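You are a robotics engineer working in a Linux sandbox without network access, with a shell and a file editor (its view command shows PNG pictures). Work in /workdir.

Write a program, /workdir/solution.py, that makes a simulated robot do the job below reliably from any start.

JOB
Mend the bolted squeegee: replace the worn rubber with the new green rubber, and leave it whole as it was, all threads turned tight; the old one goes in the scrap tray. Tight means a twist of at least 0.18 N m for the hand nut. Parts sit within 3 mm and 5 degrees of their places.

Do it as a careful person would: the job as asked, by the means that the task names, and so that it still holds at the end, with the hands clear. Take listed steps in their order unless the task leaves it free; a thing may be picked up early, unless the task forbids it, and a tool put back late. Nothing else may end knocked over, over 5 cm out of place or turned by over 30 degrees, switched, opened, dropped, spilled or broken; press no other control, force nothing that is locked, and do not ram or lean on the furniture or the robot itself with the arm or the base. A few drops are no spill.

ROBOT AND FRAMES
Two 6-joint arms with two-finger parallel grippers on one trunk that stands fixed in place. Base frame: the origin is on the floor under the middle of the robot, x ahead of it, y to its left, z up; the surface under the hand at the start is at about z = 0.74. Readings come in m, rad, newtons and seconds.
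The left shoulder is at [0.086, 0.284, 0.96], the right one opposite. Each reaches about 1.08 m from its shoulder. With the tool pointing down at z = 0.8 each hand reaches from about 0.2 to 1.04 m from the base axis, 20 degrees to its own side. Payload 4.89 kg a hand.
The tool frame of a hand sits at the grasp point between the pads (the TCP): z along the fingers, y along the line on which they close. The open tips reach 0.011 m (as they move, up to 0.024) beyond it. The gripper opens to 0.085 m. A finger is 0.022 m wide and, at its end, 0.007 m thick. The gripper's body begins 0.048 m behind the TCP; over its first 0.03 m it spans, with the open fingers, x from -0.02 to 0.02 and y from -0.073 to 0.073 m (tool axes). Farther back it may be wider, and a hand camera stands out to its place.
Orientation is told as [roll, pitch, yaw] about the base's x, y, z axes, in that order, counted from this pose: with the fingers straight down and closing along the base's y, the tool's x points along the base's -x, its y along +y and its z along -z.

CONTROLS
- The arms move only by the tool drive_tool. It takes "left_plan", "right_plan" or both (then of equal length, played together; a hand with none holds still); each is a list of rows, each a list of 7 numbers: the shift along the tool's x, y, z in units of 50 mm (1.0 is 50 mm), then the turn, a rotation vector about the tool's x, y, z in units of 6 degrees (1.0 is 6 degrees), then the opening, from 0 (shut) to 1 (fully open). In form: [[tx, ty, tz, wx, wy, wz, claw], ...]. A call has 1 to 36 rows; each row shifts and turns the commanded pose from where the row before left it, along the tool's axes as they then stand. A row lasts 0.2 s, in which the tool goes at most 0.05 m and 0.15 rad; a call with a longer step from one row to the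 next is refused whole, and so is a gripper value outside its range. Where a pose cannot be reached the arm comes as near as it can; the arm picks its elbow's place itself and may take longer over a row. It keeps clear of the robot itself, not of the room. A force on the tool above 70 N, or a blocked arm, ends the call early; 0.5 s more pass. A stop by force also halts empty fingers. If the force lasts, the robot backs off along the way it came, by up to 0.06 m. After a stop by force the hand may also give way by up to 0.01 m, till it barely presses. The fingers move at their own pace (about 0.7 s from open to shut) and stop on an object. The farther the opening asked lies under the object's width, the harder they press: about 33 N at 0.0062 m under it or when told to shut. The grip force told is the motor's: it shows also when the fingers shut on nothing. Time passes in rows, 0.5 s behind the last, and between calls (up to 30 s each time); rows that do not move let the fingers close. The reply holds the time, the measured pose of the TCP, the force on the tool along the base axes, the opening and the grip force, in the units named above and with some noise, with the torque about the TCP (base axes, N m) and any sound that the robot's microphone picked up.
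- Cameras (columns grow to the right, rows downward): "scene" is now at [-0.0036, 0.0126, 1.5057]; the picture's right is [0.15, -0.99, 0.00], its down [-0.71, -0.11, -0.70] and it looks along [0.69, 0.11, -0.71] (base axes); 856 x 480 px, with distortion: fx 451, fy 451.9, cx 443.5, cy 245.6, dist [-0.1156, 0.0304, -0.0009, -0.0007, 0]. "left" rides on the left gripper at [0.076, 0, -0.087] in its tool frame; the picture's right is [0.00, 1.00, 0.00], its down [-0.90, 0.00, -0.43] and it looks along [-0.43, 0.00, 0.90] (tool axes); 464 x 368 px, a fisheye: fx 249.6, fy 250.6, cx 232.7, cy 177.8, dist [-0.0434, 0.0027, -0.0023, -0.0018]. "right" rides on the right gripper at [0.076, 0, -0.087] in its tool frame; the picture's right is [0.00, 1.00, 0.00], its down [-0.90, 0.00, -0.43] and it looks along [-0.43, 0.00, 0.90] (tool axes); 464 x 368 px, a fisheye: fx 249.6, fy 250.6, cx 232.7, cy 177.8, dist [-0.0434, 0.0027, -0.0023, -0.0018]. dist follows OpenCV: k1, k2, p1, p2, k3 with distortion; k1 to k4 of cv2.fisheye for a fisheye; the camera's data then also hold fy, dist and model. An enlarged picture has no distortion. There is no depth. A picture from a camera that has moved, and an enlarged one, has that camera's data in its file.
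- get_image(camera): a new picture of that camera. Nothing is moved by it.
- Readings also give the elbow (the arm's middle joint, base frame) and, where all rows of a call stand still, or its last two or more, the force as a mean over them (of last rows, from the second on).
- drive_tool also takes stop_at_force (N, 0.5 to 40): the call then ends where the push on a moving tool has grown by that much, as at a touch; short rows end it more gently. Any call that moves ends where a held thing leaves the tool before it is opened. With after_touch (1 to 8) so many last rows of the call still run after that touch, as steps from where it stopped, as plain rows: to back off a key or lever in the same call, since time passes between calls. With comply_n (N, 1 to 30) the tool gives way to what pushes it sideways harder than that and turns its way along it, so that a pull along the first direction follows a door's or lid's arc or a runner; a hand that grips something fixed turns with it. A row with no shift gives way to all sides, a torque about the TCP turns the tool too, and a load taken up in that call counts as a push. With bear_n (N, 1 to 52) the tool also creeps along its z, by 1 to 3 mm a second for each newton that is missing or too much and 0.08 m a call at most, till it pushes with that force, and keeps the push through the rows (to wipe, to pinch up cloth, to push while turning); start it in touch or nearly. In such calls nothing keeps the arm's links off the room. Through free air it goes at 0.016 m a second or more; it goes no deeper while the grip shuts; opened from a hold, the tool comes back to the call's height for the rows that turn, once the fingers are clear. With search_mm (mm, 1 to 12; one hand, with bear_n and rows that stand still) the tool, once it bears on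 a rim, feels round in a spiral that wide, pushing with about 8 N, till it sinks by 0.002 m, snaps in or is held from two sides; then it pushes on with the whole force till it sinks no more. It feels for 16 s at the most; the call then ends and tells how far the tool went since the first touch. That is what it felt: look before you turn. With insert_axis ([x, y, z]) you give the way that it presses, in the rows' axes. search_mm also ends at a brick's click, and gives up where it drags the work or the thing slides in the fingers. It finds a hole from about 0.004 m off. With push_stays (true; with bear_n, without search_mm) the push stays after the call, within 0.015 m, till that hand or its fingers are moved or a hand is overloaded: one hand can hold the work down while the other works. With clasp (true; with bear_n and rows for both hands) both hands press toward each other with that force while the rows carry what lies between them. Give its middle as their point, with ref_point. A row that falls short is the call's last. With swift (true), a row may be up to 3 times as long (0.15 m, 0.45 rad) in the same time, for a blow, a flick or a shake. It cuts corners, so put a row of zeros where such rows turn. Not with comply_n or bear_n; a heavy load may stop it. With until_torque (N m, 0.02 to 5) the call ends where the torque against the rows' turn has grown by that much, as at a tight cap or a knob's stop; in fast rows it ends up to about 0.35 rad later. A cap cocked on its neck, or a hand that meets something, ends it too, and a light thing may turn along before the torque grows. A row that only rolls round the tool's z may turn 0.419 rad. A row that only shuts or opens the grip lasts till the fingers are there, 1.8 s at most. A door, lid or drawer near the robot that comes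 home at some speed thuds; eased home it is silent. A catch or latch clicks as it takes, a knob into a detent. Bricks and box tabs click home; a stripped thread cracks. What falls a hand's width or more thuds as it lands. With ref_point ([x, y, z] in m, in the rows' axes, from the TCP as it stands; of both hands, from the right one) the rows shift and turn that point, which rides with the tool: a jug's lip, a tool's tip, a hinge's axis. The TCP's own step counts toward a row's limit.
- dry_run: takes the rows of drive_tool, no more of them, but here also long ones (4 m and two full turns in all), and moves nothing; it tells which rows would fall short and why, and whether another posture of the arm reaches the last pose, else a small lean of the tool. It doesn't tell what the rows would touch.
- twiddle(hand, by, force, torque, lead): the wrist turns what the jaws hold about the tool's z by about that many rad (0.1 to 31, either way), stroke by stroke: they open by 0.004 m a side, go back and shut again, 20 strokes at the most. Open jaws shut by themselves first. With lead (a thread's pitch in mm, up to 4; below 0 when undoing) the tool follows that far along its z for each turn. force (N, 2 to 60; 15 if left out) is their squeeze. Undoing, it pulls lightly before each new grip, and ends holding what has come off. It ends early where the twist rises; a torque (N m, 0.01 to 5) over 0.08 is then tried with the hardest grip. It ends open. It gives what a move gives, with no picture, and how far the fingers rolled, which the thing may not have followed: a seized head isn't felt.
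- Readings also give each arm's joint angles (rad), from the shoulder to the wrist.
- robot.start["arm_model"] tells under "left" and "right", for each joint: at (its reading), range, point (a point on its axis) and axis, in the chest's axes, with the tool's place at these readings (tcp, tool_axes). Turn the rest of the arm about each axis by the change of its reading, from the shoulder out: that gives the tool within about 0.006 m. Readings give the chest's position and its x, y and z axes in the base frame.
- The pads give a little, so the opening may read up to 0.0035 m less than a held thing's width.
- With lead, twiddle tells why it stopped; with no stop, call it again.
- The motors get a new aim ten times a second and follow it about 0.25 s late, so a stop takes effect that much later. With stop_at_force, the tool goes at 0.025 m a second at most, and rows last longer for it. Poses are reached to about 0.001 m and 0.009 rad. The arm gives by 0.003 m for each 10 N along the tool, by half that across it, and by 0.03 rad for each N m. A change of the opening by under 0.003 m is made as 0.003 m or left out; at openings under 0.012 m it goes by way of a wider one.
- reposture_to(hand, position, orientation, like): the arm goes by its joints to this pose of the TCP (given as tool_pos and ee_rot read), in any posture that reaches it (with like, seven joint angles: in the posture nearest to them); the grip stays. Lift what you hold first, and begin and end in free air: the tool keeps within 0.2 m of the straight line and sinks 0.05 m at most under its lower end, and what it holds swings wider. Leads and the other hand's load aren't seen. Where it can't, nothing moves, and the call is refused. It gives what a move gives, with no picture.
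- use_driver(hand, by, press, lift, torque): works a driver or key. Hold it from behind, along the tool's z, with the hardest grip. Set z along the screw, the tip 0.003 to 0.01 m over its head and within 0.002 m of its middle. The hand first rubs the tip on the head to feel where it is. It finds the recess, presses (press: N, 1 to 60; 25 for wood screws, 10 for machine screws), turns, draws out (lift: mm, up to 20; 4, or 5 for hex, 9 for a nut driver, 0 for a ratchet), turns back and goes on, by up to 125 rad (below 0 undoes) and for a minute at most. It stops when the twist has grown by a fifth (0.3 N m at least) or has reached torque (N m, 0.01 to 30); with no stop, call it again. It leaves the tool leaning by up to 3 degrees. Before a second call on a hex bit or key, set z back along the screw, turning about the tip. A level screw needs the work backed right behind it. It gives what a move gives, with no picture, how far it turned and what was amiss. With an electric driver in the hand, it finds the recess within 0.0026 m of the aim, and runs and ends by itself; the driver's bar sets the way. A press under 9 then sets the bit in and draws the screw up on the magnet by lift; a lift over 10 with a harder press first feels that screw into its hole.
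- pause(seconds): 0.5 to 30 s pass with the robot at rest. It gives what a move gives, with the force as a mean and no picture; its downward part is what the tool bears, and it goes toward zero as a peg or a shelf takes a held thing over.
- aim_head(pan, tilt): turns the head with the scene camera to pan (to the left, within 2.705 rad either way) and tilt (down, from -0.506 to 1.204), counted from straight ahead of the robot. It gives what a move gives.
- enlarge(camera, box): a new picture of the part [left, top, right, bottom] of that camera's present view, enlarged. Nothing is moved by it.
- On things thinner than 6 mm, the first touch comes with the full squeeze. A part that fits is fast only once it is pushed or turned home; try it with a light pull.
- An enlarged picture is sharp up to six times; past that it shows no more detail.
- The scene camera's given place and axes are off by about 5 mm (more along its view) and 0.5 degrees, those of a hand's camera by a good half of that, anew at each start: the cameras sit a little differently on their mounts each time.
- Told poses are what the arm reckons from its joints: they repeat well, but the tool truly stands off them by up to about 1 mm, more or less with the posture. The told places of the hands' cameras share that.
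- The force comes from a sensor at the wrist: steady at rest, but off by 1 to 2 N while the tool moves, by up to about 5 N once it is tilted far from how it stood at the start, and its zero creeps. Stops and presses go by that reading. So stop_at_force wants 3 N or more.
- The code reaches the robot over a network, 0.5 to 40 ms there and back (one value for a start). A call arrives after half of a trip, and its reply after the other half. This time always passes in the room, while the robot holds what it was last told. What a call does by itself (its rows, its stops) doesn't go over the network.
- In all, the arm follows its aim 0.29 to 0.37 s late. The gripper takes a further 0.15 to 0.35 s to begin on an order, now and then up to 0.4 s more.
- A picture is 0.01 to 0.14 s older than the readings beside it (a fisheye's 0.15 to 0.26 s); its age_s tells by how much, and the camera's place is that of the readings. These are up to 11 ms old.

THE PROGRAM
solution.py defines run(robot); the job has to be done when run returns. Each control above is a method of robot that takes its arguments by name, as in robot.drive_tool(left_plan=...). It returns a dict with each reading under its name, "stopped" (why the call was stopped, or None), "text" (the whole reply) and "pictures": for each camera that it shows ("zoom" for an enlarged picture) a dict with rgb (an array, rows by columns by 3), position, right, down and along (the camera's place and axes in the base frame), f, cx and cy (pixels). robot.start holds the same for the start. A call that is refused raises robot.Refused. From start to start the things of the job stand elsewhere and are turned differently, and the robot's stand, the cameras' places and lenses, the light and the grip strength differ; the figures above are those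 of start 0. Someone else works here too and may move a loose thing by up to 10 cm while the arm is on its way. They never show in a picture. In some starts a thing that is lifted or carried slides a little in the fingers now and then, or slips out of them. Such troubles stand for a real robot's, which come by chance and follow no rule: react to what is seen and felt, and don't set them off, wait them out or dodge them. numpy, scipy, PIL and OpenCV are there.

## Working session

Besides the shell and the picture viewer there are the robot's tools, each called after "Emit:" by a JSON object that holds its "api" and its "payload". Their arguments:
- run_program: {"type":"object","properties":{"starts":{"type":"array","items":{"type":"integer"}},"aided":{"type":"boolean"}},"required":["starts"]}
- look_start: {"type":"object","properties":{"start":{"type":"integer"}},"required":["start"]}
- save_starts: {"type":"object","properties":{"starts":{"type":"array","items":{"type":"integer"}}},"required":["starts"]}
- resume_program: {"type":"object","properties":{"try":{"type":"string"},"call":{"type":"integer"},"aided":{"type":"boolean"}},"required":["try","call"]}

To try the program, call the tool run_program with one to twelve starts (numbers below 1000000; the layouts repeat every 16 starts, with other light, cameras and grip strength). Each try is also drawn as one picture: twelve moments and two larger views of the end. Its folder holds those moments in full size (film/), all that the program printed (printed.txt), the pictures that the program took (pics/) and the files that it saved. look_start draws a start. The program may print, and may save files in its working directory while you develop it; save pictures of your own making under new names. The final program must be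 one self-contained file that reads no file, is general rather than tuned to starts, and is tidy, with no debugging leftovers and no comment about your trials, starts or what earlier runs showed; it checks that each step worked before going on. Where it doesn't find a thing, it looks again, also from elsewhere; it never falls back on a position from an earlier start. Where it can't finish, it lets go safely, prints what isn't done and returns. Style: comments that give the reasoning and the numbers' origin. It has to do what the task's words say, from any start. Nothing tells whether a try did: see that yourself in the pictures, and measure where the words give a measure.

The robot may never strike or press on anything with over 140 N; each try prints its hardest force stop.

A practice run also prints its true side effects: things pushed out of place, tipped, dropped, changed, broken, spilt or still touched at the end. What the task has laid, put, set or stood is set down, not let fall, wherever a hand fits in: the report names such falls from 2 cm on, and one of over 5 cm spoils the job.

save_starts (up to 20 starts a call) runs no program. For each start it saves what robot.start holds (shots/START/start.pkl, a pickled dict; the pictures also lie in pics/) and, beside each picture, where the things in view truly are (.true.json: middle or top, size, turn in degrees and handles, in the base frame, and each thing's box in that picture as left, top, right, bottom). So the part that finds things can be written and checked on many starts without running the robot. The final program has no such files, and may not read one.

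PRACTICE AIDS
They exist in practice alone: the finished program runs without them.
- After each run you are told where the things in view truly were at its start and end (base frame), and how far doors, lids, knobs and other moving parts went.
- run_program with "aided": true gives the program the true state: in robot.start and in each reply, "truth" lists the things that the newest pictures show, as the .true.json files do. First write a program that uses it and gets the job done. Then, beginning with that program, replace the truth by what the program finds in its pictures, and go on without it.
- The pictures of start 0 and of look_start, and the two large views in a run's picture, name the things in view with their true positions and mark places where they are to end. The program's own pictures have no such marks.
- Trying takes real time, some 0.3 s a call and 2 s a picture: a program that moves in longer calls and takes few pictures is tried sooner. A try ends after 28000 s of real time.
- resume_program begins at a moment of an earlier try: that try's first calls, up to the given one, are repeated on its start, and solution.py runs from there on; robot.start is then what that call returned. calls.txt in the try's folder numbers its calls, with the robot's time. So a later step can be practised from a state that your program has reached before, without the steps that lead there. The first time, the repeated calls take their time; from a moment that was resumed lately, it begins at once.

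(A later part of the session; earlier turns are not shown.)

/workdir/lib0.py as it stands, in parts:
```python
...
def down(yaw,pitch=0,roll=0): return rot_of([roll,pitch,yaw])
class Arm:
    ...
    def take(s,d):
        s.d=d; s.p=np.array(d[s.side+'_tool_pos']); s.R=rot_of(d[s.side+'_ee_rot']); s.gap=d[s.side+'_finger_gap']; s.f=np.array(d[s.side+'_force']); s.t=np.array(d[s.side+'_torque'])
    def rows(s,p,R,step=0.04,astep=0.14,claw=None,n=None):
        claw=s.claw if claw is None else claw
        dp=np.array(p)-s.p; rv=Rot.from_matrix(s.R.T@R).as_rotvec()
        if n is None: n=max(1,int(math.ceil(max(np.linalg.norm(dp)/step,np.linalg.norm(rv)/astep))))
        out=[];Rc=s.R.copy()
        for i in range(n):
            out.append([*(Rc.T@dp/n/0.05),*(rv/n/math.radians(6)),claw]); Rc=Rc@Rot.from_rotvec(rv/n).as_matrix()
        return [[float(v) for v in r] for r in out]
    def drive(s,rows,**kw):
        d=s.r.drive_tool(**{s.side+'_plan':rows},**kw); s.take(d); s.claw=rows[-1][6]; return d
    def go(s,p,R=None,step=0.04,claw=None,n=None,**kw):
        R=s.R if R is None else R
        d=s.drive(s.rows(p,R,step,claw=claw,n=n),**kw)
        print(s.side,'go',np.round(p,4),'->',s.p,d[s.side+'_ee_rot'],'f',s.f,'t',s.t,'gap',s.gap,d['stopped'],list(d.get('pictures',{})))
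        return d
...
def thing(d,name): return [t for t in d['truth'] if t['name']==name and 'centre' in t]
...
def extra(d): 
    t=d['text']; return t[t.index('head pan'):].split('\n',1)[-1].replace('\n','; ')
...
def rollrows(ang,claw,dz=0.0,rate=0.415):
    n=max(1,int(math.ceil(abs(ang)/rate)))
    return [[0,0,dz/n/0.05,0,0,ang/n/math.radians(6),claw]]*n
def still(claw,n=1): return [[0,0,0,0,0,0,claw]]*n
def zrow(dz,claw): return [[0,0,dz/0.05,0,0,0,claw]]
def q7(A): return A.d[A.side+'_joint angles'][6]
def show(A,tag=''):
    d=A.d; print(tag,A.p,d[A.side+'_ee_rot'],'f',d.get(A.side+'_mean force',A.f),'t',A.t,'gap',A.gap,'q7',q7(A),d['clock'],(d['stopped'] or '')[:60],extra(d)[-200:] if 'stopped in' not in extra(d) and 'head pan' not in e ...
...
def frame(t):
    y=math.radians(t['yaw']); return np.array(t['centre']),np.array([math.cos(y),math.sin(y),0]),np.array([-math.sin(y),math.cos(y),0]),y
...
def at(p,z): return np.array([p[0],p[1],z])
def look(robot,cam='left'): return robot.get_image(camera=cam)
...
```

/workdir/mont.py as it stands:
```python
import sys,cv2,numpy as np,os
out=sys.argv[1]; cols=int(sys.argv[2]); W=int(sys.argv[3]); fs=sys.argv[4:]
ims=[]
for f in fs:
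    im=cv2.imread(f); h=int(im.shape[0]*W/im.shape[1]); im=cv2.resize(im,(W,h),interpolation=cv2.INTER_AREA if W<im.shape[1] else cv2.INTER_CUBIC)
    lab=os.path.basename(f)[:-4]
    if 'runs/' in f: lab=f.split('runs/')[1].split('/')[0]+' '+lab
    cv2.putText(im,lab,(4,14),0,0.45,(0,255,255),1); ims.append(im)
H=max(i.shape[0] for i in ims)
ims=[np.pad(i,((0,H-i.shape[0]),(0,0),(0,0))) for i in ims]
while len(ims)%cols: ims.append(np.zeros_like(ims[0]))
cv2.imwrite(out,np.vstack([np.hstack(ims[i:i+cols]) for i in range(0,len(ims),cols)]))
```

```bash
cd /workdir; R=runs/010_start0; grep -v 'left go' $R/printed.txt | cut -c1-150| head -14; tail -2 $R/calls.txt | tr '\n' ';'
```

```text
grip 0 0.024 33.2 [0.3 0.2 0.1] [0.   0.03 0.01]
head pan, tilt: [0.152, 0.796]
  T squeegee [0.731, 0.095, 0.758] -134/0 | clamp [0.71, 0.116, 0.795] -134/0
(2, 0) [0.7093 0.1137 0.8057] [0.001, -0.003, 0.797] f [ 0.6 -0.2  0.2] t [0.05 0.03 0.02] gap 0.024 q7 1.052 307.7 stopped in row 3 (left hand): the 
(0, 2) [0.712  0.1135 0.8057] [-0.005, 0.0, 0.806] f [-0.1 -0.5  0.8] t [ 0.11 -0.04  0.02] gap 0.024 q7 1.058 311.6 stopped in row 3 (left hand): the
(-2, 0) [0.7119 0.1158 0.7812] [0.001, -0.004, 0.799] f [ 0.5 -0.7  0.7] t [ 0.09  0.07 -0.01] gap 0.024 q7 1.051 316.7 stopped in row 7 (left hand): 
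(0, -2) [0.7097 0.1171 0.7815] [-0.002, -0.002, 0.799] f [ 0.6 -0.9 -0.5] t [ 0.16 -0.01 -0.02] gap 0.024 q7 1.047 321.9 stopped in row 8 (left hand):
(1, 0) [0.7098 0.1157 0.7812] [-0.002, -0.002, 0.808] f [ 0.2 -0.5  0.8] t [0.08 0.02 0.  ] gap 0.024 q7 1.058 327.1 stopped in row 8 (left hand): the
grip 0.036 0.0355 0.3 [ 0.2 -0.5 -0.2] [0.08 0.02 0.01]
grip 0 0.0256 33.2 [ 0.  -0.6 -0.6] [0.09 0.01 0.02]
(1, 0) [0.6565 0.0625 0.7983] [0.0, 0.0, 0.004] f [ 0.  -0.2  0.9] t [ 0.07 -0.04  0.  ] gap 0.0256 q7 0.349 341.9 stopped in row 6 (left hand): the f
(-1, 0) [0.6578 0.0635 0.8034] [-0.002, 0.0, 0.003] f [ 0.7 -0.4  0.7] t [0.05 0.09 0.02] gap 0.0256 q7 0.346 345.2 stopped in row 4 (left hand): the 
(0, 1) [0.6583 0.0619 0.8036] [-0.002, 0.0, -0.005] f [ 0.4 -0.5  0. ] t [0.07 0.04 0.03] gap 0.0256 q7 0.339 348.4 stopped in row 4 (left hand): the 
(0, -1) [0.6566 0.063  0.8024] [-0.002, 0.0, 0.004] f [ 0.2 -0.5 -0.8] t [0.08 0.02 0.02] gap 0.0256 q7 0.347 351.8 stopped in row 4 (left hand): the 
179 368.6 s drive_tool;180 368.6 s get_image;
```

```bash
cd /workdir; R=runs/010_start0; ls $R/pics | grep png | tr '\n' ' '; P=$R/pics; Lf=($(ls $P/*left.png)); python3 mont.py tmp/a.png 4 400 ${Lf[@]: -13:4} ${Lf[@]: -5:3} $(ls $P/*zoom.png | tail -1)
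```

```text
144_left.png 146_left.png 151_left.png 152_left.png 155_left.png 160_left.png 164_left.png 168_left.png 173_left.png 177_left.png 181_zoom.png 183_left.png 214_left.png 
```

View /workdir/tmp/a.png

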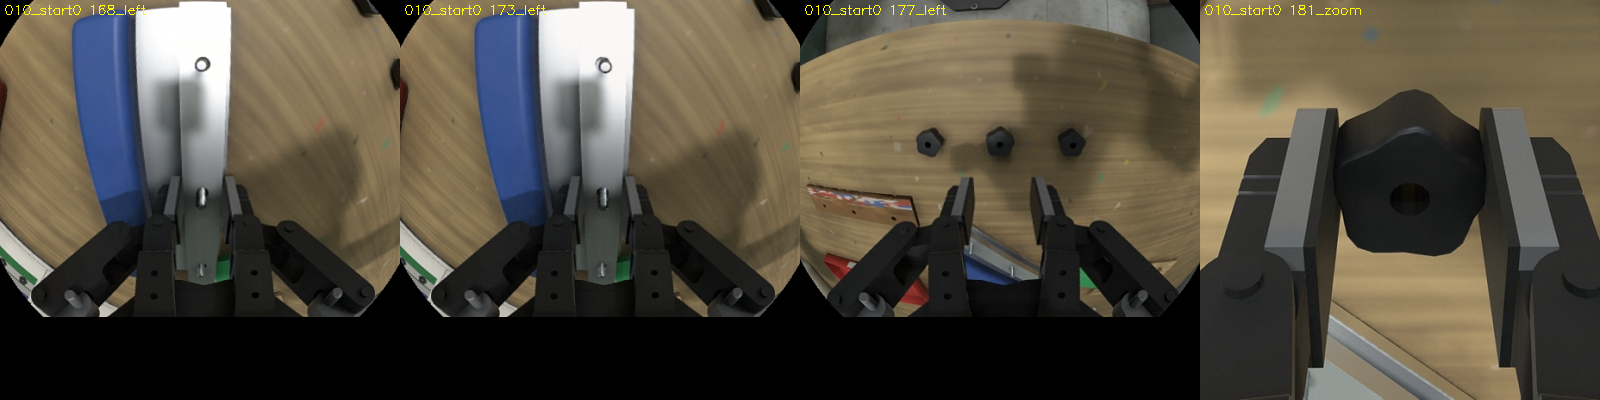

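```bash
cd /workdir; cat > body.py <<'EOF'
def run(robot):
    L=Arm(robot,'left')
    o,eu,ev,y=frame(thing(robot.start,'clamp bar')[0]); yaw=y+math.pi/2
    OP=0.036/0.085; k=1
    N=('squeegee handle','hand nut')
    def T():
        d=look(robot); n=min(thing(d,'hand nut'),key=lambda t:np.linalg.norm(np.array(t['centre'])-L.p)); h=thing(d,'squeegee handle')[0]; print('   T',n['centre'],n['yaw'],n['tilt'],h['centre'],h['yaw'])
    L.go(at(o+k*0.075*eu,0.83),down(yaw),claw=OP)
    o,eu,ev,y=frame(thing(look(robot),'clamp bar')[0])
    L.go(at(o+k*0.075*eu,0.791),down(yaw))
    for i in range(7):
        back=q7(L)+2.9
        L.drive(still(OP)+rollrows(back,OP)+still(0)+rollrows(-5.8,0,-0.00092))
    L.drive(zrow(-0.005,0)*3+still(0,3)); show(L); T()
    L.drive(rollrows(2.9,0))
    L.drive(zrow(0.003,0)*7,stop_at_force=5); show(L); T()
    L.drive(rollrows(-2.9,0),bear_n=4); show(L,'rev'); T()
    L.drive(rollrows(5.8,0,0.00092),bear_n=4); show(L,'on'); T()
    L.drive(zrow(-0.002,0)+still(0,4)); show(L,'pull'); T()
    L.drive(zrow(0.002,0))
    for i in range(8):
        back=q7(L)-2.9
        L.drive(still(OP)+rollrows(back,OP)+still(0))
        L.drive(rollrows(5.8,0,0.00092,rate=0.3),until_torque=0.12); show(L,i); T()
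        if L.d['stopped']: break
    L.drive(still(OP)+rollrows(q7(L)-1,OP)+still(0))
    for i in range(22):
        L.drive(rollrows(0.04,0)+still(0,4)); show(L,i)
        if i%3==2: T()
    print(L.d['text'])
EOF
cat lib0.py body.py > solution.py
```

```text
(no output)
```

Emit:
{"api": "run_program", "payload": {"starts": [1], "aided": true}}

```text
start 1: the program ran to its end; ended at 176 s after 70 calls; force stops 0; side effects: sq nut is still touched; picture: runs/011_start1/film.png
truly, at the start (base frame, m): squeegee handle middle [0.904, 0.218, 0.758], turned -98.0 degrees; green rubber middle [0.911, 0.569, 0.765], turned -123.0 degrees; clamp bar middle [0.876, 0.222, 0.76], turned -98.0 degrees; hand nut middle [0.886, 0.297, 0.773], turned -98.0 degrees; hand nut middle [0.876, 0.222, 0.773], turned -98.0 degrees; hand nut middle [0.866, 0.148, 0.773], turned -98.0 degrees; worn rubber middle [0.865, 0.224, 0.751], turned -98.0 degrees; scrap tray top [0.97, -0.127, 0.744], turned -90.0 degrees; spares board middle [0.911, 0.569, 0.75], turned -123.0 degrees; scrap tray middle [0.97, -0.127, 0.755], turned -90.0 degrees
truly, at the end (base frame, m): squeegee handle middle [0.785, 0.157, 0.758], turned 15.0 degrees; green rubber middle [0.911, 0.569, 0.765], turned -123.0 degrees; clamp bar middle [0.793, 0.129, 0.76], turned 15.0 degrees; hand nut middle [0.72, 0.11, 0.773], turned 15.0 degrees; hand nut middle [0.793, 0.129, 0.773], turned 15.0 degrees; hand nut middle [0.865, 0.149, 0.773], turned -14.0 degrees; worn rubber middle [0.796, 0.119, 0.751], turned 15.0 degrees; scrap tray top [0.97, -0.127, 0.744], turned -90.0 degrees; squeegee leaflet middle [1.153, 0.232, 0.873], turned -92.0 degrees; scrap tray middle [0.97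, -0.127, 0.755], turned -90.0 degrees; spares board middle [0.911, 0.569, 0.75], turned -123.0 degrees
 0.41] f [0.05, -0.91, 0.34] t [ 0.2  -0.04  0.12] gap 0.0255 q7 0.578 157.3  
11 [0.8662 0.1478 0.7961] [-0.002, 0.002, 0.37] f [-0.02, -0.8, 0.3] t [ 0.21 -0.07  0.14] gap 0.0255 q7 0.538 159.0  
   T [0.866, 0.149, 0.773] 8.0 0 [0.788, 0.13, 0.758] 34.0
12 [0.8662 0.1478 0.7961] [-0.003, 0.002, 0.33] f [0.16, -0.77, 0.42] t [0.01 0.01 0.17] gap 0.0255 q7 0.497 160.7  
13 [0.8662 0.1476 0.7964] [-0.003, 0.002, 0.29] f [0.17, -0.65, 0.51] t [-0.21  0.01  0.14] gap 0.0255 q7 0.457 162.4  
14 [0.866  0.1478 0.7964] [-0.004, 0.002, 0.25] f [0.14, -0.86, 0.35] t [-0.17 -0.04  0.11] gap 0.0255 q7 0.415 164.1  
   T [0.866, 0.149, 0.773] 2.0 0 [0.786, 0.138, 0.758] 28.0
15 [0.866  0.1476 0.7964] [-0.005, 0.002, 0.209] f [-0.23, -1.1, 0.19] t [0.11 0.02 0.15] gap 0.0255 q7 0.375 165.8  
16 [0.866  0.1475 0.7964] [-0.005, 0.002, 0.17] f [-0.38, -0.94, 0.32] t [ 0.29 -0.09  0.07] gap 0.0255 q7 0.335 167.4  
17 [0.8659 0.1485 0.7962] [-0.003, 0.002, 0.129] f [-0.15, -1.16, 0.29] t [-0.22  0.04  0.21] gap 0.0258 q7 0.295 169.1  
   T [0.865, 0.149, 0.773] -5.0 0 [0.785, 0.147, 0.758] 23.0
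18 [0.8659 0.1483 0.7962] [-0.004, 0.002, 0.089] f [0.04, -0.87, 0.23] t [ 0.22 -0.04  0.14] gap 0.0258 q7 0.255 170.8  
19 [0.8659 0.1482 0.7962] [-0.005, 0.002, 0.049] f [-0.2, -1.0, 0.34] t [ 0.19 -0.06  0.13] gap 0.0258 q7 0.215 172.6  
20 [0.8659 0.1481 0.7964] [-0.005, 0.002, 0.009] f [0.2, -0.78, 0.48] t [-0.33  0.15  0.11] gap 0.0258 q7 0.175 174.2  
   T [0.865, 0.149, 0.773] -11.0 0 [0.785, 0.154, 0.758] 17.0
21 [0.8658 0.1479 0.7964] [-0.006, 0.002, -0.03] f [-0.15, -0.9, 0.44] t [0.23 0.1  0.15] gap 0.0258 q7 0.136 175.9  
clock: 175.9
left_tool_pos: [0.8658, 0.1479, 0.7964]
left_ee_rot: [-0.006, 0.002, -0.03]
left_force: [-1.1, -2.2, 1.4]
left_mean force: [-0.15, -0.9, 0.44]
left_torque: [0.23, 0.1, 0.15]
left_finger_gap: 0.0258
left_grip_force: 35.1
left_joint angles: [0.166, 1.058, 0.0, 0.852, 1.908, 1.566, 0.136]
left_elbow: [0.424, 0.352, 1.1689]
right_tool_pos: [0.6129, -0.1259, 1.0122]
right_ee_rot: [0.0, 0.002, -0.002]
right_force: [-0.1, -0.5, -0.7]
right_mean force: [-0.02, -0.44, -0.82]
right_torque: [0.07, 0.0, -0.03]
right_finger_gap: 0.0853
right_grip_force: 0.1
right_joint angles: [0.274, 0.325, 0.0, 1.527, 1.85, 1.571, 0.274]
right_elbow: [0.1881, -0.377, 1.3631]
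left joints allow a turn about the tool's z of: [3.142, -2.793]
chest position: [-0.0001, 0.0, 0.96]
chest axes: [[1.0, 0.0, 0.0], [0.0, 1.0, 0.0], [0.0, 0.0, 1.0]]
head pan, tilt: [0.155, 0.7]
```

```bash
cd /workdir; R=runs/011_start1; grep -v 'left go' $R/printed.txt | cut -c1-190| head -62
```

```text
 [0.8653 0.1486 0.8157] [0.002, 0.002, 2.738] f [0.0, -0.03, -0.43] t [ 0.03 -0.01 -0.02] gap 0.0265 q7 2.904 60.0  
   T [0.865, 0.15, 0.795] 67.0 0 [0.904, 0.22, 0.758] -98.0
 [0.8661 0.1484 0.8002] [0.0, 0.002, -0.159] f [-0.3 -0.1  0.3] t [ 0.08 -0.01  0.01] gap 0.0265 q7 0.009 64.2 stopped in row 7 (left hand): the force on the tool changed  
   T [0.866, 0.149, 0.779] -99.0 0 [0.905, 0.22, 0.758] -98.0
rev [0.8664 0.1484 0.7997] [0.001, 0.002, 2.731] f [-0.5  0.2  4.3] t [ 0.06  0.09 -0.39] gap 0.0265 q7 2.897 66.8  
   T [0.865, 0.15, 0.779] 42.0 0 [0.79, 0.122, 0.758] 41.0
on [0.8673 0.1485 0.7987] [0.003, 0.005, -3.056] f [ 3.2 -0.8  3.6] t [0.07 0.04 0.02] gap 0.0265 q7 -2.89 70.9  
   T [0.866, 0.149, 0.778] 71.0 0 [0.791, 0.122, 0.758] 41.0
pull [0.8668 0.1486 0.7987] [-0.003, 0.0, -3.063] f [2.74, -0.12, 0.18] t [ 0.24 -0.06 -0.03] gap 0.0265 q7 -2.897 72.6  
   T [0.866, 0.149, 0.778] 71.0 0 [0.79, 0.122, 0.758] 41.0
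0 [0.8659 0.149  0.7959] [0.003, 0.0, -3.067] f [-0.3 -0.5 -2. ] t [0.08 0.02 0.  ] gap 0.0265 q7 -2.901 84.8  
   T [0.865, 0.15, 0.777] 99.0 0 [0.79, 0.122, 0.758] 41.0
1 [0.867  0.1488 0.7971] [0.0, 0.004, -3.07] f [ 2.9 -0.8  1.9] t [ 0.05 -0.01  0.  ] gap 0.0265 q7 -2.904 96.1  
   T [0.866, 0.15, 0.776] 126.0 0 [0.791, 0.122, 0.758] 41.0
2 [0.8657 0.1487 0.796 ] [0.0, 0.0, -3.066] f [ 0.1 -0.6 -1.5] t [ 0.11 -0.01 -0.01] gap 0.0265 q7 -2.899 106.8  
   T [0.866, 0.15, 0.775] 154.0 0 [0.791, 0.122, 0.758] 41.0
3 [0.8659 0.1485 0.7967] [0.0, 0.0, -3.07] f [ 0.3 -0.4  0.4] t [ 0.04 -0.02  0.02] gap 0.0265 q7 -2.902 117.8  
   T [0.866, 0.149, 0.774] -179.0 0 [0.79, 0.122, 0.758] 41.0
4 [0.8661 0.1485 0.7958] [0.0, 0.0, -3.072] f [ 0.7 -0.5  0.3] t [0.07 0.03 0.03] gap 0.0265 q7 -2.906 127.6  
   T [0.866, 0.149, 0.773] -152.0 0 [0.79, 0.122, 0.758] 41.0
5 [0.8661 0.1483 0.7961] [0.0, 0.0, -0.377] f [ 0.5 -0.1  0. ] t [ 0.01 -0.06 -0.13] gap 0.0255 q7 -0.211 135.7 stopped in row 13 (left hand): the torque grew by the amount 
   T [0.866, 0.149, 0.773] 24.0 0 [0.793, 0.115, 0.758] 46.0
0 [0.8661 0.1481 0.7963] [0.002, 0.0, 0.81] f [0.17, -0.14, 0.25] t [ 0.06 -0.03  0.13] gap 0.0265 q7 0.977 140.3  
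1 [0.8661 0.1481 0.7963] [0.002, 0.0, 0.768] f [0.0, 0.19, 0.12] t [-0.07 -0.08  0.1 ] gap 0.0258 q7 0.935 142.0  
2 [0.8661 0.1481 0.7963] [0.0, -0.002, 0.726] f [-0.03, -0.13, 0.43] t [ 0.1  -0.11  0.05] gap 0.0258 q7 0.894 143.7  
   T [0.866, 0.149, 0.773] 23.0 0 [0.793, 0.115, 0.758] 46.0
3 [0.8661 0.1481 0.7963] [0.0, -0.002, 0.691] f [0.24, -0.02, 0.2] t [-0.02 -0.09  0.13] gap 0.0255 q7 0.859 145.4  
4 [0.8662 0.148  0.7963] [0.0, 0.0, 0.651] f [0.44, -0.6, 0.01] t [0.17 0.02 0.11] gap 0.0255 q7 0.819 147.1  
5 [0.8662 0.1478 0.7963] [0.0, 0.0, 0.612] f [0.15, -0.85, 0.29] t [-0.07  0.04  0.22] gap 0.0255 q7 0.78 148.8  
   T [0.866, 0.148, 0.773] 21.0 0 [0.793, 0.116, 0.758] 45.0
6 [0.8664 0.1477 0.7964] [0.0, 0.0, 0.572] f [-0.19, -0.68, 0.39] t [-0.17 -0.07  0.15] gap 0.0255 q7 0.74 150.5  
7 [0.8665 0.1476 0.7964] [0.0, 0.0, 0.532] f [0.3, -0.57, 0.24] t [-0.14 -0.02  0.16] gap 0.0255 q7 0.7 152.2  
8 [0.8661 0.1482 0.7961] [0.0, 0.0, 0.492] f [0.27, -0.81, 0.38] t [-0.09  0.03  0.17] gap 0.0255 q7 0.658 153.9  
   T [0.866, 0.149, 0.773] 15.0 0 [0.79, 0.123, 0.758] 40.0
9 [0.8661 0.148  0.7961] [-0.002, 0.0, 0.45] f [0.12, -0.55, 0.31] t [-0.2   0.02  0.09] gap 0.0255 q7 0.618 155.6  
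10 [0.8661 0.1479 0.7961] [-0.001, 0.0, 0.41] f [0.05, -0.91, 0.34] t [ 0.2  -0.04  0.12] gap 0.0255 q7 0.578 157.3  
11 [0.8662 0.1478 0.7961] [-0.002, 0.002, 0.37] f [-0.02, -0.8, 0.3] t [ 0.21 -0.07  0.14] gap 0.0255 q7 0.538 159.0  
   T [0.866, 0.149, 0.773] 8.0 0 [0.788, 0.13, 0.758] 34.0
12 [0.8662 0.1478 0.7961] [-0.003, 0.002, 0.33] f [0.16, -0.77, 0.42] t [0.01 0.01 0.17] gap 0.0255 q7 0.497 160.7  
13 [0.8662 0.1476 0.7964] [-0.003, 0.002, 0.29] f [0.17, -0.65, 0.51] t [-0.21  0.01  0.14] gap 0.0255 q7 0.457 162.4  
14 [0.866  0.1478 0.7964] [-0.004, 0.002, 0.25] f [0.14, -0.86, 0.35] t [-0.17 -0.04  0.11] gap 0.0255 q7 0.415 164.1  
   T [0.866, 0.149, 0.773] 2.0 0 [0.786, 0.138, 0.758] 28.0
15 [0.866  0.1476 0.7964] [-0.005, 0.002, 0.209] f [-0.23, -1.1, 0.19] t [0.11 0.02 0.15] gap 0.0255 q7 0.375 165.8  
16 [0.866  0.1475 0.7964] [-0.005, 0.002, 0.17] f [-0.38, -0.94, 0.32] t [ 0.29 -0.09  0.07] gap 0.0255 q7 0.335 167.4  
17 [0.8659 0.1485 0.7962] [-0.003, 0.002, 0.129] f [-0.15, -1.16, 0.29] t [-0.22  0.04  0.21] gap 0.0258 q7 0.295 169.1  
   T [0.865, 0.149, 0.773] -5.0 0 [0.785, 0.147, 0.758] 23.0
18 [0.8659 0.1483 0.7962] [-0.004, 0.002, 0.089] f [0.04, -0.87, 0.23] t [ 0.22 -0.04  0.14] gap 0.0258 q7 0.255 170.8  
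19 [0.8659 0.1482 0.7962] [-0.005, 0.002, 0.049] f [-0.2, -1.0, 0.34] t [ 0.19 -0.06  0.13] gap 0.0258 q7 0.215 172.6  
20 [0.8659 0.1481 0.7964] [-0.005, 0.002, 0.009] f [0.2, -0.78, 0.48] t [-0.33  0.15  0.11] gap 0.0258 q7 0.175 174.2  
   T [0.865, 0.149, 0.773] -11.0 0 [0.785, 0.154, 0.758] 17.0
21 [0.8658 0.1479 0.7964] [-0.006, 0.002, -0.03] f [-0.15, -0.9, 0.44] t [0.23 0.1  0.15] gap 0.0258 q7 0.136 175.9  
clock: 175.9
left_tool_pos: [0.8658, 0.1479, 0.7964]
left_ee_rot: [-0.006, 0.002, -0.03]
left_force: [-1.1, -2.2, 1.4]
left_mean force: [-0.15, -0.9, 0.44]
left_torque: [0.23, 0.1, 0.15]
left_finger_gap: 0.0258
left_grip_force: 35.1
left_joint angles: [0.166, 1.058, 0.0, 0.852, 1.908, 1.566, 0.136]
left_elbow: [0.424, 0.352, 1.1689]
right_tool_pos: [0.6129, -0.1259, 1.0122]
```

```bash
cd /workdir; cat > body.py <<'EOF'
def run(robot):
    L=Arm(robot,'left')
    o,eu,ev,y=frame(thing(robot.start,'clamp bar')[0]); yaw=y+math.pi/2
    OP=0.036/0.085
    def T():
        d=look(robot); n=min(thing(d,'hand nut'),key=lambda t:np.linalg.norm(np.array(t['centre'])-L.p)); h=thing(d,'squeegee handle')[0]; return n['centre'][2],n['yaw'],h['yaw']
    def S():
        ts=[L.t[2]]
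        for j in range(3):
            L.take(robot.pause(seconds=0.5)); ts.append(L.t[2])
        print(np.round(L.d['left_mean force'],1),L.p[2],round(math.degrees(L.d['left_ee_rot'][2])),np.array(ts),L.d['left_grip_force'],T(),L.d['stopped'] or '', 'crack' in L.d['text'])
    for k,sg,n,st in ((1,-1,5,0.06),(-1,1,16,0.08)):
        L.go(at(o+k*0.075*eu,0.83),down(yaw),claw=OP)
        o,eu,ev,y=frame(thing(look(robot),'clamp bar')[0])
        L.go(at(o+k*0.075*eu,0.793),down(yaw))
        L.drive(still(0)+zrow(0.002,0)*2+still(0,3)); S()
        for i in range(n):
            d=L.drive(rollrows(sg*st,0)+still(0,2)); 
            if 'sound' in d['text'] or 'heard' in d['text']: print(d['text'][-300:])
            S()
        L.drive(zrow(-0.002,0)*2+still(OP)+zrow(-0.02,OP)*2)
EOF
cat lib0.py body.py > solution.py
```

```text
(no output)
```

Emit:
{"api": "run_program", "payload": {"starts": [2,3], "aided": true}}

```text
start 2: the program ran to its end; ended at 109 s after 123 calls; force stops 0; side effects: none; picture: runs/012_start2/film.png
truly, at the start (base frame, m): squeegee handle middle [0.828, 0.097, 0.758], turned -140.0 degrees; green rubber middle [0.984, 0.442, 0.765], turned -103.0 degrees; clamp bar middle [0.809, 0.119, 0.76], turned -140.0 degrees; hand nut middle [0.867, 0.167, 0.773], turned -140.0 degrees; hand nut middle [0.809, 0.119, 0.773], turned -140.0 degrees; hand nut middle [0.752, 0.07, 0.773], turned -140.0 degrees; worn rubber middle [0.802, 0.127, 0.751], turned -140.0 degrees; scrap tray top [0.912, -0.209, 0.744], turned -93.0 degrees; scrap tray middle [0.912, -0.209, 0.755], turned -93.0 degrees
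truly, at the end (base frame, m): squeegee handle middle [0.828, 0.098, 0.758], turned -141.0 degrees; green rubber middle [0.984, 0.442, 0.765], turned -103.0 degrees; clamp bar middle [0.81, 0.12, 0.76], turned -141.0 degrees; hand nut middle [0.868, 0.167, 0.773], turned 165.0 degrees; hand nut middle [0.81, 0.12, 0.773], turned -141.0 degrees; hand nut middle [0.751, 0.073, 0.773], turned -124.0 degrees; worn rubber middle [0.803, 0.129, 0.751], turned -141.0 degrees; scrap tray top [0.912, -0.209, 0.744], turned -93.0 degrees; spares board middle [0.984, 0.442, 0.75], turned -103.0 degrees; squeegee leaflet middle [1.165, 0.007, 0.873], turned -93.0 degrees; scrap tray middle [0.912, -0.209, 0.755], turned -93.0 degrees
705 0.8306] [0.002, 0.0, -0.871] f [ 0.1 -0.1 -0.4] t [ 0.    0.   -0.01] gap 0.0364 None []
left go [0.7515 0.0708 0.793 ] -> [0.7508 0.071  0.7931] [0.002, 0.0, -0.871] f [0.2 0.4 0.4] t [-0.05  0.02  0.  ] gap 0.0364 None []
[-2.5  1.2  8.1] 0.7928 -50 [-0.01 -0.01  0.01  0.  ] 31.8 (0.773, -140.0, -140.0)  False
[-1.8  1.1  7.9] 0.7929 -47 [-0.03 -0.01 -0.01 -0.03] 31.5 (0.773, -137.0, -140.0)  False
[-1.9  1.6  8. ] 0.7929 -43 [-0.03 -0.02 -0.02 -0.01] 31.5 (0.773, -134.0, -140.0)  False
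[-1.8  1.2  8. ] 0.7929 -40 [-0.03 -0.02  0.   -0.03] 31.8 (0.773, -130.0, -140.0)  False
[-2.6  1.2  7.8] 0.7929 -36 [0.01 0.02 0.   0.01] 32.1 (0.773, -127.0, -140.0)  False
[-1.8  1.1  7.9] 0.7929 -33 [-0.03 -0.02 -0.04 -0.03] 32.2 (0.773, -123.0, -140.0)  False
left go [0.8665 0.1672 0.83  ] -> [0.8672 0.1672 0.8295] [-0.007, 0.0, -0.876] f [ 0.2 -0.1  0. ] t [-0.01  0.02  0.01] gap 0.0364 None []
left go [0.8675 0.1672 0.793 ] -> [0.8679 0.1672 0.7938] [0.005, 0.004, -0.876] f [ 0.5  0.3 -0.6] t [-0.07  0.06 -0.01] gap 0.0364 None []
[-1.4  0.9  7.4] 0.7934 -50 [ 0.01 -0.02  0.01  0.01] 32.4 (0.773, -140.0, -140.0)  False
[-1.5  1.   7.4] 0.7934 -54 [0.01 0.04 0.02 0.01] 32.4 (0.773, -144.0, -140.0)  False
[-1.7  0.7  7.3] 0.7934 -59 [0.02 0.03 0.01 0.01] 31.5 (0.773, -149.0, -140.0)  False
[-1.6  0.9  7.4] 0.7933 -64 [0.02 0.   0.03 0.01] 31.5 (0.773, -154.0, -140.0)  False
[-0.5  1.2  7. ] 0.7933 -68 [ 0.    0.   -0.01  0.  ] 31.2 (0.773, -158.0, -140.0)  False
[-1.3  0.6  6.7] 0.7933 -73 [ 0.01  0.03 -0.01 -0.01] 31.8 (0.773, -163.0, -140.0)  False
[-0.9  0.9  7. ] 0.7931 -78 [0.03 0.03 0.06 0.01] 32.1 (0.773, -168.0, -140.0)  False
[-1.8  1.1  7.1] 0.793 -82 [0.13 0.05 0.05 0.  ] 31.7 (0.773, -172.0, -140.0)  False
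[-1.   0.3  7.2] 0.793 -87 [0.08 0.09 0.08 0.05] 32.3 (0.773, -176.0, -140.0)  False
[-1.4  0.5  6.7] 0.793 -91 [0.18 0.09 0.07 0.05] 32.2 (0.773, 179.0, -140.0)  False
[1.4 0.1 6.6] 0.7929 -96 [0.21 0.11 0.09 0.05] 31.6 (0.773, 175.0, -140.0)  False
[1.  0.2 6.2] 0.7927 -100 [0.15 0.15 0.08 0.07] 32.3 (0.773, 175.0, -140.0)  False
[1.6 0.3 4.8] 0.7925 -105 [ 0.08  0.03 -0.04 -0.02] 32.0 (0.773, 175.0, -140.0)  False
[1.3 0.1 4.7] 0.7923 -109 [0.16 0.12 0.1  0.04] 32.0 (0.773, 175.0, -140.0)  False
[-0.9  0.6  5.8] 0.7922 -114 [0.31 0.15 0.16 0.11] 31.3 (0.773, 172.0, -140.0)  False
[ 2.2 -0.7  5.3] 0.7921 -118 [0.37 0.22 0.17 0.1 ] 31.9 (0.773, 169.0, -140.0)  False
[1.8 1.2 5.5] 0.792 -123 [0.3  0.24 0.17 0.15] 32.1 (0.773, 166.0, -141.0)  False

start 3: the program ran to its end; ended at 114 s after 123 calls; force stops 0; side effects: none; picture: runs/012_start3/film.png
truly, at the start (base frame, m): squeegee handle middle [0.915, 0.25, 0.758], turned -73.0 degrees; green rubber middle [0.872, 0.538, 0.765], turned -72.0 degrees; clamp bar middle [0.887, 0.242, 0.76], turned -73.0 degrees; hand nut middle [0.865, 0.313, 0.773], turned -73.0 degrees; hand nut middle [0.887, 0.242, 0.773], turned -73.0 degrees; hand nut middle [0.909, 0.17, 0.773], turned -73.0 degrees; worn rubber middle [0.877, 0.238, 0.751], turned -73.0 degrees; scrap tray top [0.886, -0.069, 0.744], turned -101.0 degrees; spares board middle [0.872, 0.538, 0.75], turned -72.0 degrees; scrap tray middle [0.886, -0.069, 0.755], turned -101.0 degrees
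truly, at the end (base frame, m): squeegee handle middle [0.914, 0.249, 0.758], turned -74.0 degrees; green rubber middle [0.872, 0.538, 0.765], turned -72.0 degrees; clamp bar middle [0.887, 0.241, 0.76], turned -74.0 degrees; hand nut middle [0.865, 0.313, 0.773], turned -127.0 degrees; hand nut middle [0.887, 0.241, 0.773], turned -74.0 degrees; hand nut middle [0.908, 0.169, 0.773], turned -56.0 degrees; worn rubber middle [0.876, 0.238, 0.751], turned -74.0 degrees; scrap tray top [0.886, -0.069, 0.744], turned -101.0 degrees; spares board middle [0.872, 0.538, 0.75], turned -72.0 degrees; squeegee leaflet middle [1.127, 0.245, 0.873], turned -90.0 degrees; scrap tray middle [0.886, -0.069, 0.755], turned -101.0 degrees
> [0.9089 0.1704 0.8316] [0.0, 0.002, 0.297] f [-0.8  0.  -0.5] t [-0.02 -0.11 -0.02] gap 0.0355 None []
left go [0.9089 0.1703 0.793 ] -> [0.9089 0.17   0.7917] [0.0, 0.002, 0.295] f [-0.5 -1.  -0.5] t [ 0.13 -0.06 -0.01] gap 0.0355 None []
[-1.8  0.5  6.3] 0.7915 17 [-0.05  0.   -0.04 -0.03] 41.6 (0.773, -73.0, -73.0)  False
[-2.5  1.3  7.6] 0.7915 20 [-0.02 -0.04 -0.03 -0.03] 41.5 (0.773, -69.0, -73.0)  False
[-2.7 -0.2  6.9] 0.7916 24 [-0.01 -0.02 -0.02 -0.02] 41.7 (0.773, -66.0, -73.0)  False
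[-2.4  0.4  6.1] 0.7916 27 [-0.04 -0.04 -0.02 -0.01] 42.1 (0.773, -63.0, -73.0)  False
[-1.6 -0.6  5.6] 0.7915 31 [-0.05 -0.04 -0.04 -0.04] 41.8 (0.773, -59.0, -73.0)  False
[-2.3 -0.4  6.7] 0.7916 34 [-0.04 -0.02 -0.03 -0.04] 41.8 (0.773, -56.0, -73.0)  False
left go [0.8651 0.3137 0.83  ] -> [0.8638 0.3139 0.8308] [0.005, -0.002, 0.302] f [ 0.3 -0.5 -0.2] t [0.09 0.05 0.  ] gap 0.0364 None []
left go [0.8651 0.3137 0.793 ] -> [0.8651 0.3132 0.7928] [-0.002, 0.004, 0.295] f [ 1.   0.5 -0.4] t [-0.07  0.14  0.  ] gap 0.0364 None []
[-1.7  0.7  7.7] 0.7927 17 [-0.04 -0.05 -0.03 -0.01] 42.1 (0.773, -73.0, -73.0)  False
[-2.3  0.6  7.2] 0.7927 12 [-0.02 -0.03 -0.03 -0.04] 42.0 (0.773, -77.0, -73.0)  False
[-2.4  0.4  7.5] 0.7927 8 [ 0.02 -0.04 -0.02 -0.03] 41.8 (0.773, -82.0, -73.0)  False
[-2.2  0.4  7.3] 0.7926 3 [ 0.03 -0.03 -0.02 -0.01] 41.9 (0.773, -86.0, -73.0)  False
[-2.5  1.1  7.2] 0.7925 -1 [ 0.03  0.03  0.02 -0.03] 41.9 (0.773, -91.0, -73.0)  False
[-2.6  0.3  7.3] 0.7924 -6 [ 0.05  0.03 -0.02 -0.05] 42.3 (0.773, -96.0, -73.0)  False
[-2.5  0.4  7.1] 0.7924 -10 [ 0.06 -0.02  0.04  0.04] 41.6 (0.773, -100.0, -73.0)  False
[-2.3  0.3  7.1] 0.7923 -15 [0.1  0.   0.05 0.01] 41.6 (0.773, -105.0, -73.0)  False
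[-3.3  1.3  6.6] 0.7923 -20 [ 0.06  0.04 -0.01  0.  ] 41.8 (0.773, -109.0, -73.0)  False
[-1.9  0.2  7.6] 0.7923 -24 [0.13 0.04 0.02 0.06] 41.6 (0.773, -113.0, -73.0)  False
[-2.4  0.6  6.3] 0.7922 -29 [0.21 0.11 0.09 0.08] 41.8 (0.773, -117.0, -73.0)  False
[1.  1.2 5.2] 0.7919 -34 [ 0.14  0.02 -0.02  0.01] 41.8 (0.773, -118.0, -73.0)  False
[0.4 0.7 4.1] 0.7917 -38 [ 0.06 -0.08 -0.1  -0.12] 42.2 (0.773, -117.0, -73.0)  False
[0.6 0.5 4.3] 0.7915 -43 [0.2  0.14 0.16 0.09] 41.8 (0.773, -118.0, -73.0)  False
[0.1 0.6 4.8] 0.7914 -47 [0.31 0.19 0.15 0.11] 42.2 (0.773, -119.0, -73.0)  False
[-1.   0.4  5.5] 0.7913 -52 [0.31 0.18 0.1  0.11] 41.8 (0.773, -123.0, -73.0)  False
[-0.8  0.7  5.9] 0.7913 -56 [0.35 0.23 0.18 0.15] 41.6 (0.773, -127.0, -74.0)  False
```

```bash
cd /workdir; for R in runs/012_start2 runs/013_start3; do grep -v 'left go' $R/printed.txt | cut -c1-190 | tr -s ' '| head -32; done
```

```text
[-2.5 1.2 8.1] 0.7928 -50 [-0.01 -0.01 0.01 0. ] 31.8 (0.773, -140.0, -140.0) False
[-1.8 1.1 7.9] 0.7929 -47 [-0.03 -0.01 -0.01 -0.03] 31.5 (0.773, -137.0, -140.0) False
[-1.9 1.6 8. ] 0.7929 -43 [-0.03 -0.02 -0.02 -0.01] 31.5 (0.773, -134.0, -140.0) False
[-1.8 1.2 8. ] 0.7929 -40 [-0.03 -0.02 0. -0.03] 31.8 (0.773, -130.0, -140.0) False
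[-2.6 1.2 7.8] 0.7929 -36 [0.01 0.02 0. 0.01] 32.1 (0.773, -127.0, -140.0) False
[-1.8 1.1 7.9] 0.7929 -33 [-0.03 -0.02 -0.04 -0.03] 32.2 (0.773, -123.0, -140.0) False
[-1.4 0.9 7.4] 0.7934 -50 [ 0.01 -0.02 0.01 0.01] 32.4 (0.773, -140.0, -140.0) False
[-1.5 1. 7.4] 0.7934 -54 [0.01 0.04 0.02 0.01] 32.4 (0.773, -144.0, -140.0) False
[-1.7 0.7 7.3] 0.7934 -59 [0.02 0.03 0.01 0.01] 31.5 (0.773, -149.0, -140.0) False
[-1.6 0.9 7.4] 0.7933 -64 [0.02 0. 0.03 0.01] 31.5 (0.773, -154.0, -140.0) False
[-0.5 1.2 7. ] 0.7933 -68 [ 0. 0. -0.01 0. ] 31.2 (0.773, -158.0, -140.0) False
[-1.3 0.6 6.7] 0.7933 -73 [ 0.01 0.03 -0.01 -0.01] 31.8 (0.773, -163.0, -140.0) False
[-0.9 0.9 7. ] 0.7931 -78 [0.03 0.03 0.06 0.01] 32.1 (0.773, -168.0, -140.0) False
[-1.8 1.1 7.1] 0.793 -82 [0.13 0.05 0.05 0. ] 31.7 (0.773, -172.0, -140.0) False
[-1. 0.3 7.2] 0.793 -87 [0.08 0.09 0.08 0.05] 32.3 (0.773, -176.0, -140.0) False
[-1.4 0.5 6.7] 0.793 -91 [0.18 0.09 0.07 0.05] 32.2 (0.773, 179.0, -140.0) False
[1.4 0.1 6.6] 0.7929 -96 [0.21 0.11 0.09 0.05] 31.6 (0.773, 175.0, -140.0) False
[1. 0.2 6.2] 0.7927 -100 [0.15 0.15 0.08 0.07] 32.3 (0.773, 175.0, -140.0) False
[1.6 0.3 4.8] 0.7925 -105 [ 0.08 0.03 -0.04 -0.02] 32.0 (0.773, 175.0, -140.0) False
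[1.3 0.1 4.7] 0.7923 -109 [0.16 0.12 0.1 0.04] 32.0 (0.773, 175.0, -140.0) False
[-0.9 0.6 5.8] 0.7922 -114 [0.31 0.15 0.16 0.11] 31.3 (0.773, 172.0, -140.0) False
[ 2.2 -0.7 5.3] 0.7921 -118 [0.37 0.22 0.17 0.1 ] 31.9 (0.773, 169.0, -140.0) False
[1.8 1.2 5.5] 0.792 -123 [0.3 0.24 0.17 0.15] 32.1 (0.773, 166.0, -141.0) False
grep: runs/013_start3/printed.txt: No such file or directory
```

```bash
cd /workdir; cat > body.py <<'EOF'
import time
def run(robot):
    L=Arm(robot,'left'); t0=time.time()
    o,eu,ev,y=frame(thing(robot.start,'clamp bar')[0]); yaw=y+math.pi/2
    OP=0.036/0.085
    def T():
        d=look(robot); n=min(thing(d,'hand nut'),key=lambda t:np.linalg.norm(np.array(t['centre'])-L.p)); h=thing(d,'squeegee handle')[0]; return (n['yaw']-h['yaw']+180)%360-180,h['yaw']
    def S(tag):
        print(tag,L.f,L.p[2],round(math.degrees(L.d['left_ee_rot'][2])),L.t[2],L.gap,T(),(L.d['stopped'] or '')[:90],extra(L.d)[-150:] if 'sound' in L.d['text'] or 'rolled' in L.d['text'] else '')
    for k,rate in ((1,0.03),(-1,0.1),(0,None)):
        L.go(at(o+k*0.075*eu,0.83),down(yaw+0.8),claw=OP)
        o,eu,ev,y=frame(thing(look(robot),'clamp bar')[0])
        L.go(at(o+k*0.075*eu,0.793),down(yaw+0.8))
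        for tq in (0.1,0.15,0.2,0.25,0.3,0.4,0.6,1.0):
            if rate:
                L.drive(still(0)); L.drive(still(0,3),bear_n=12)
                L.drive(rollrows(1.05,0,rate=rate),bear_n=12,until_torque=tq); S(tq)
                L.drive(still(OP)); L.drive(L.rows(at(L.p,0.793),down(yaw+0.8)))
            elif tq in (0.1,0.2):
                L.take(robot.twiddle(hand='left',by=1.5,torque=tq,lead=1)); S(tq); L.claw=OP
        L.drive(still(OP)+zrow(-0.02,OP)*2)
    print(time.time()-t0,L.d['clock'])
EOF
cat lib0.py body.py > solution.py
```

```text
(no output)
```

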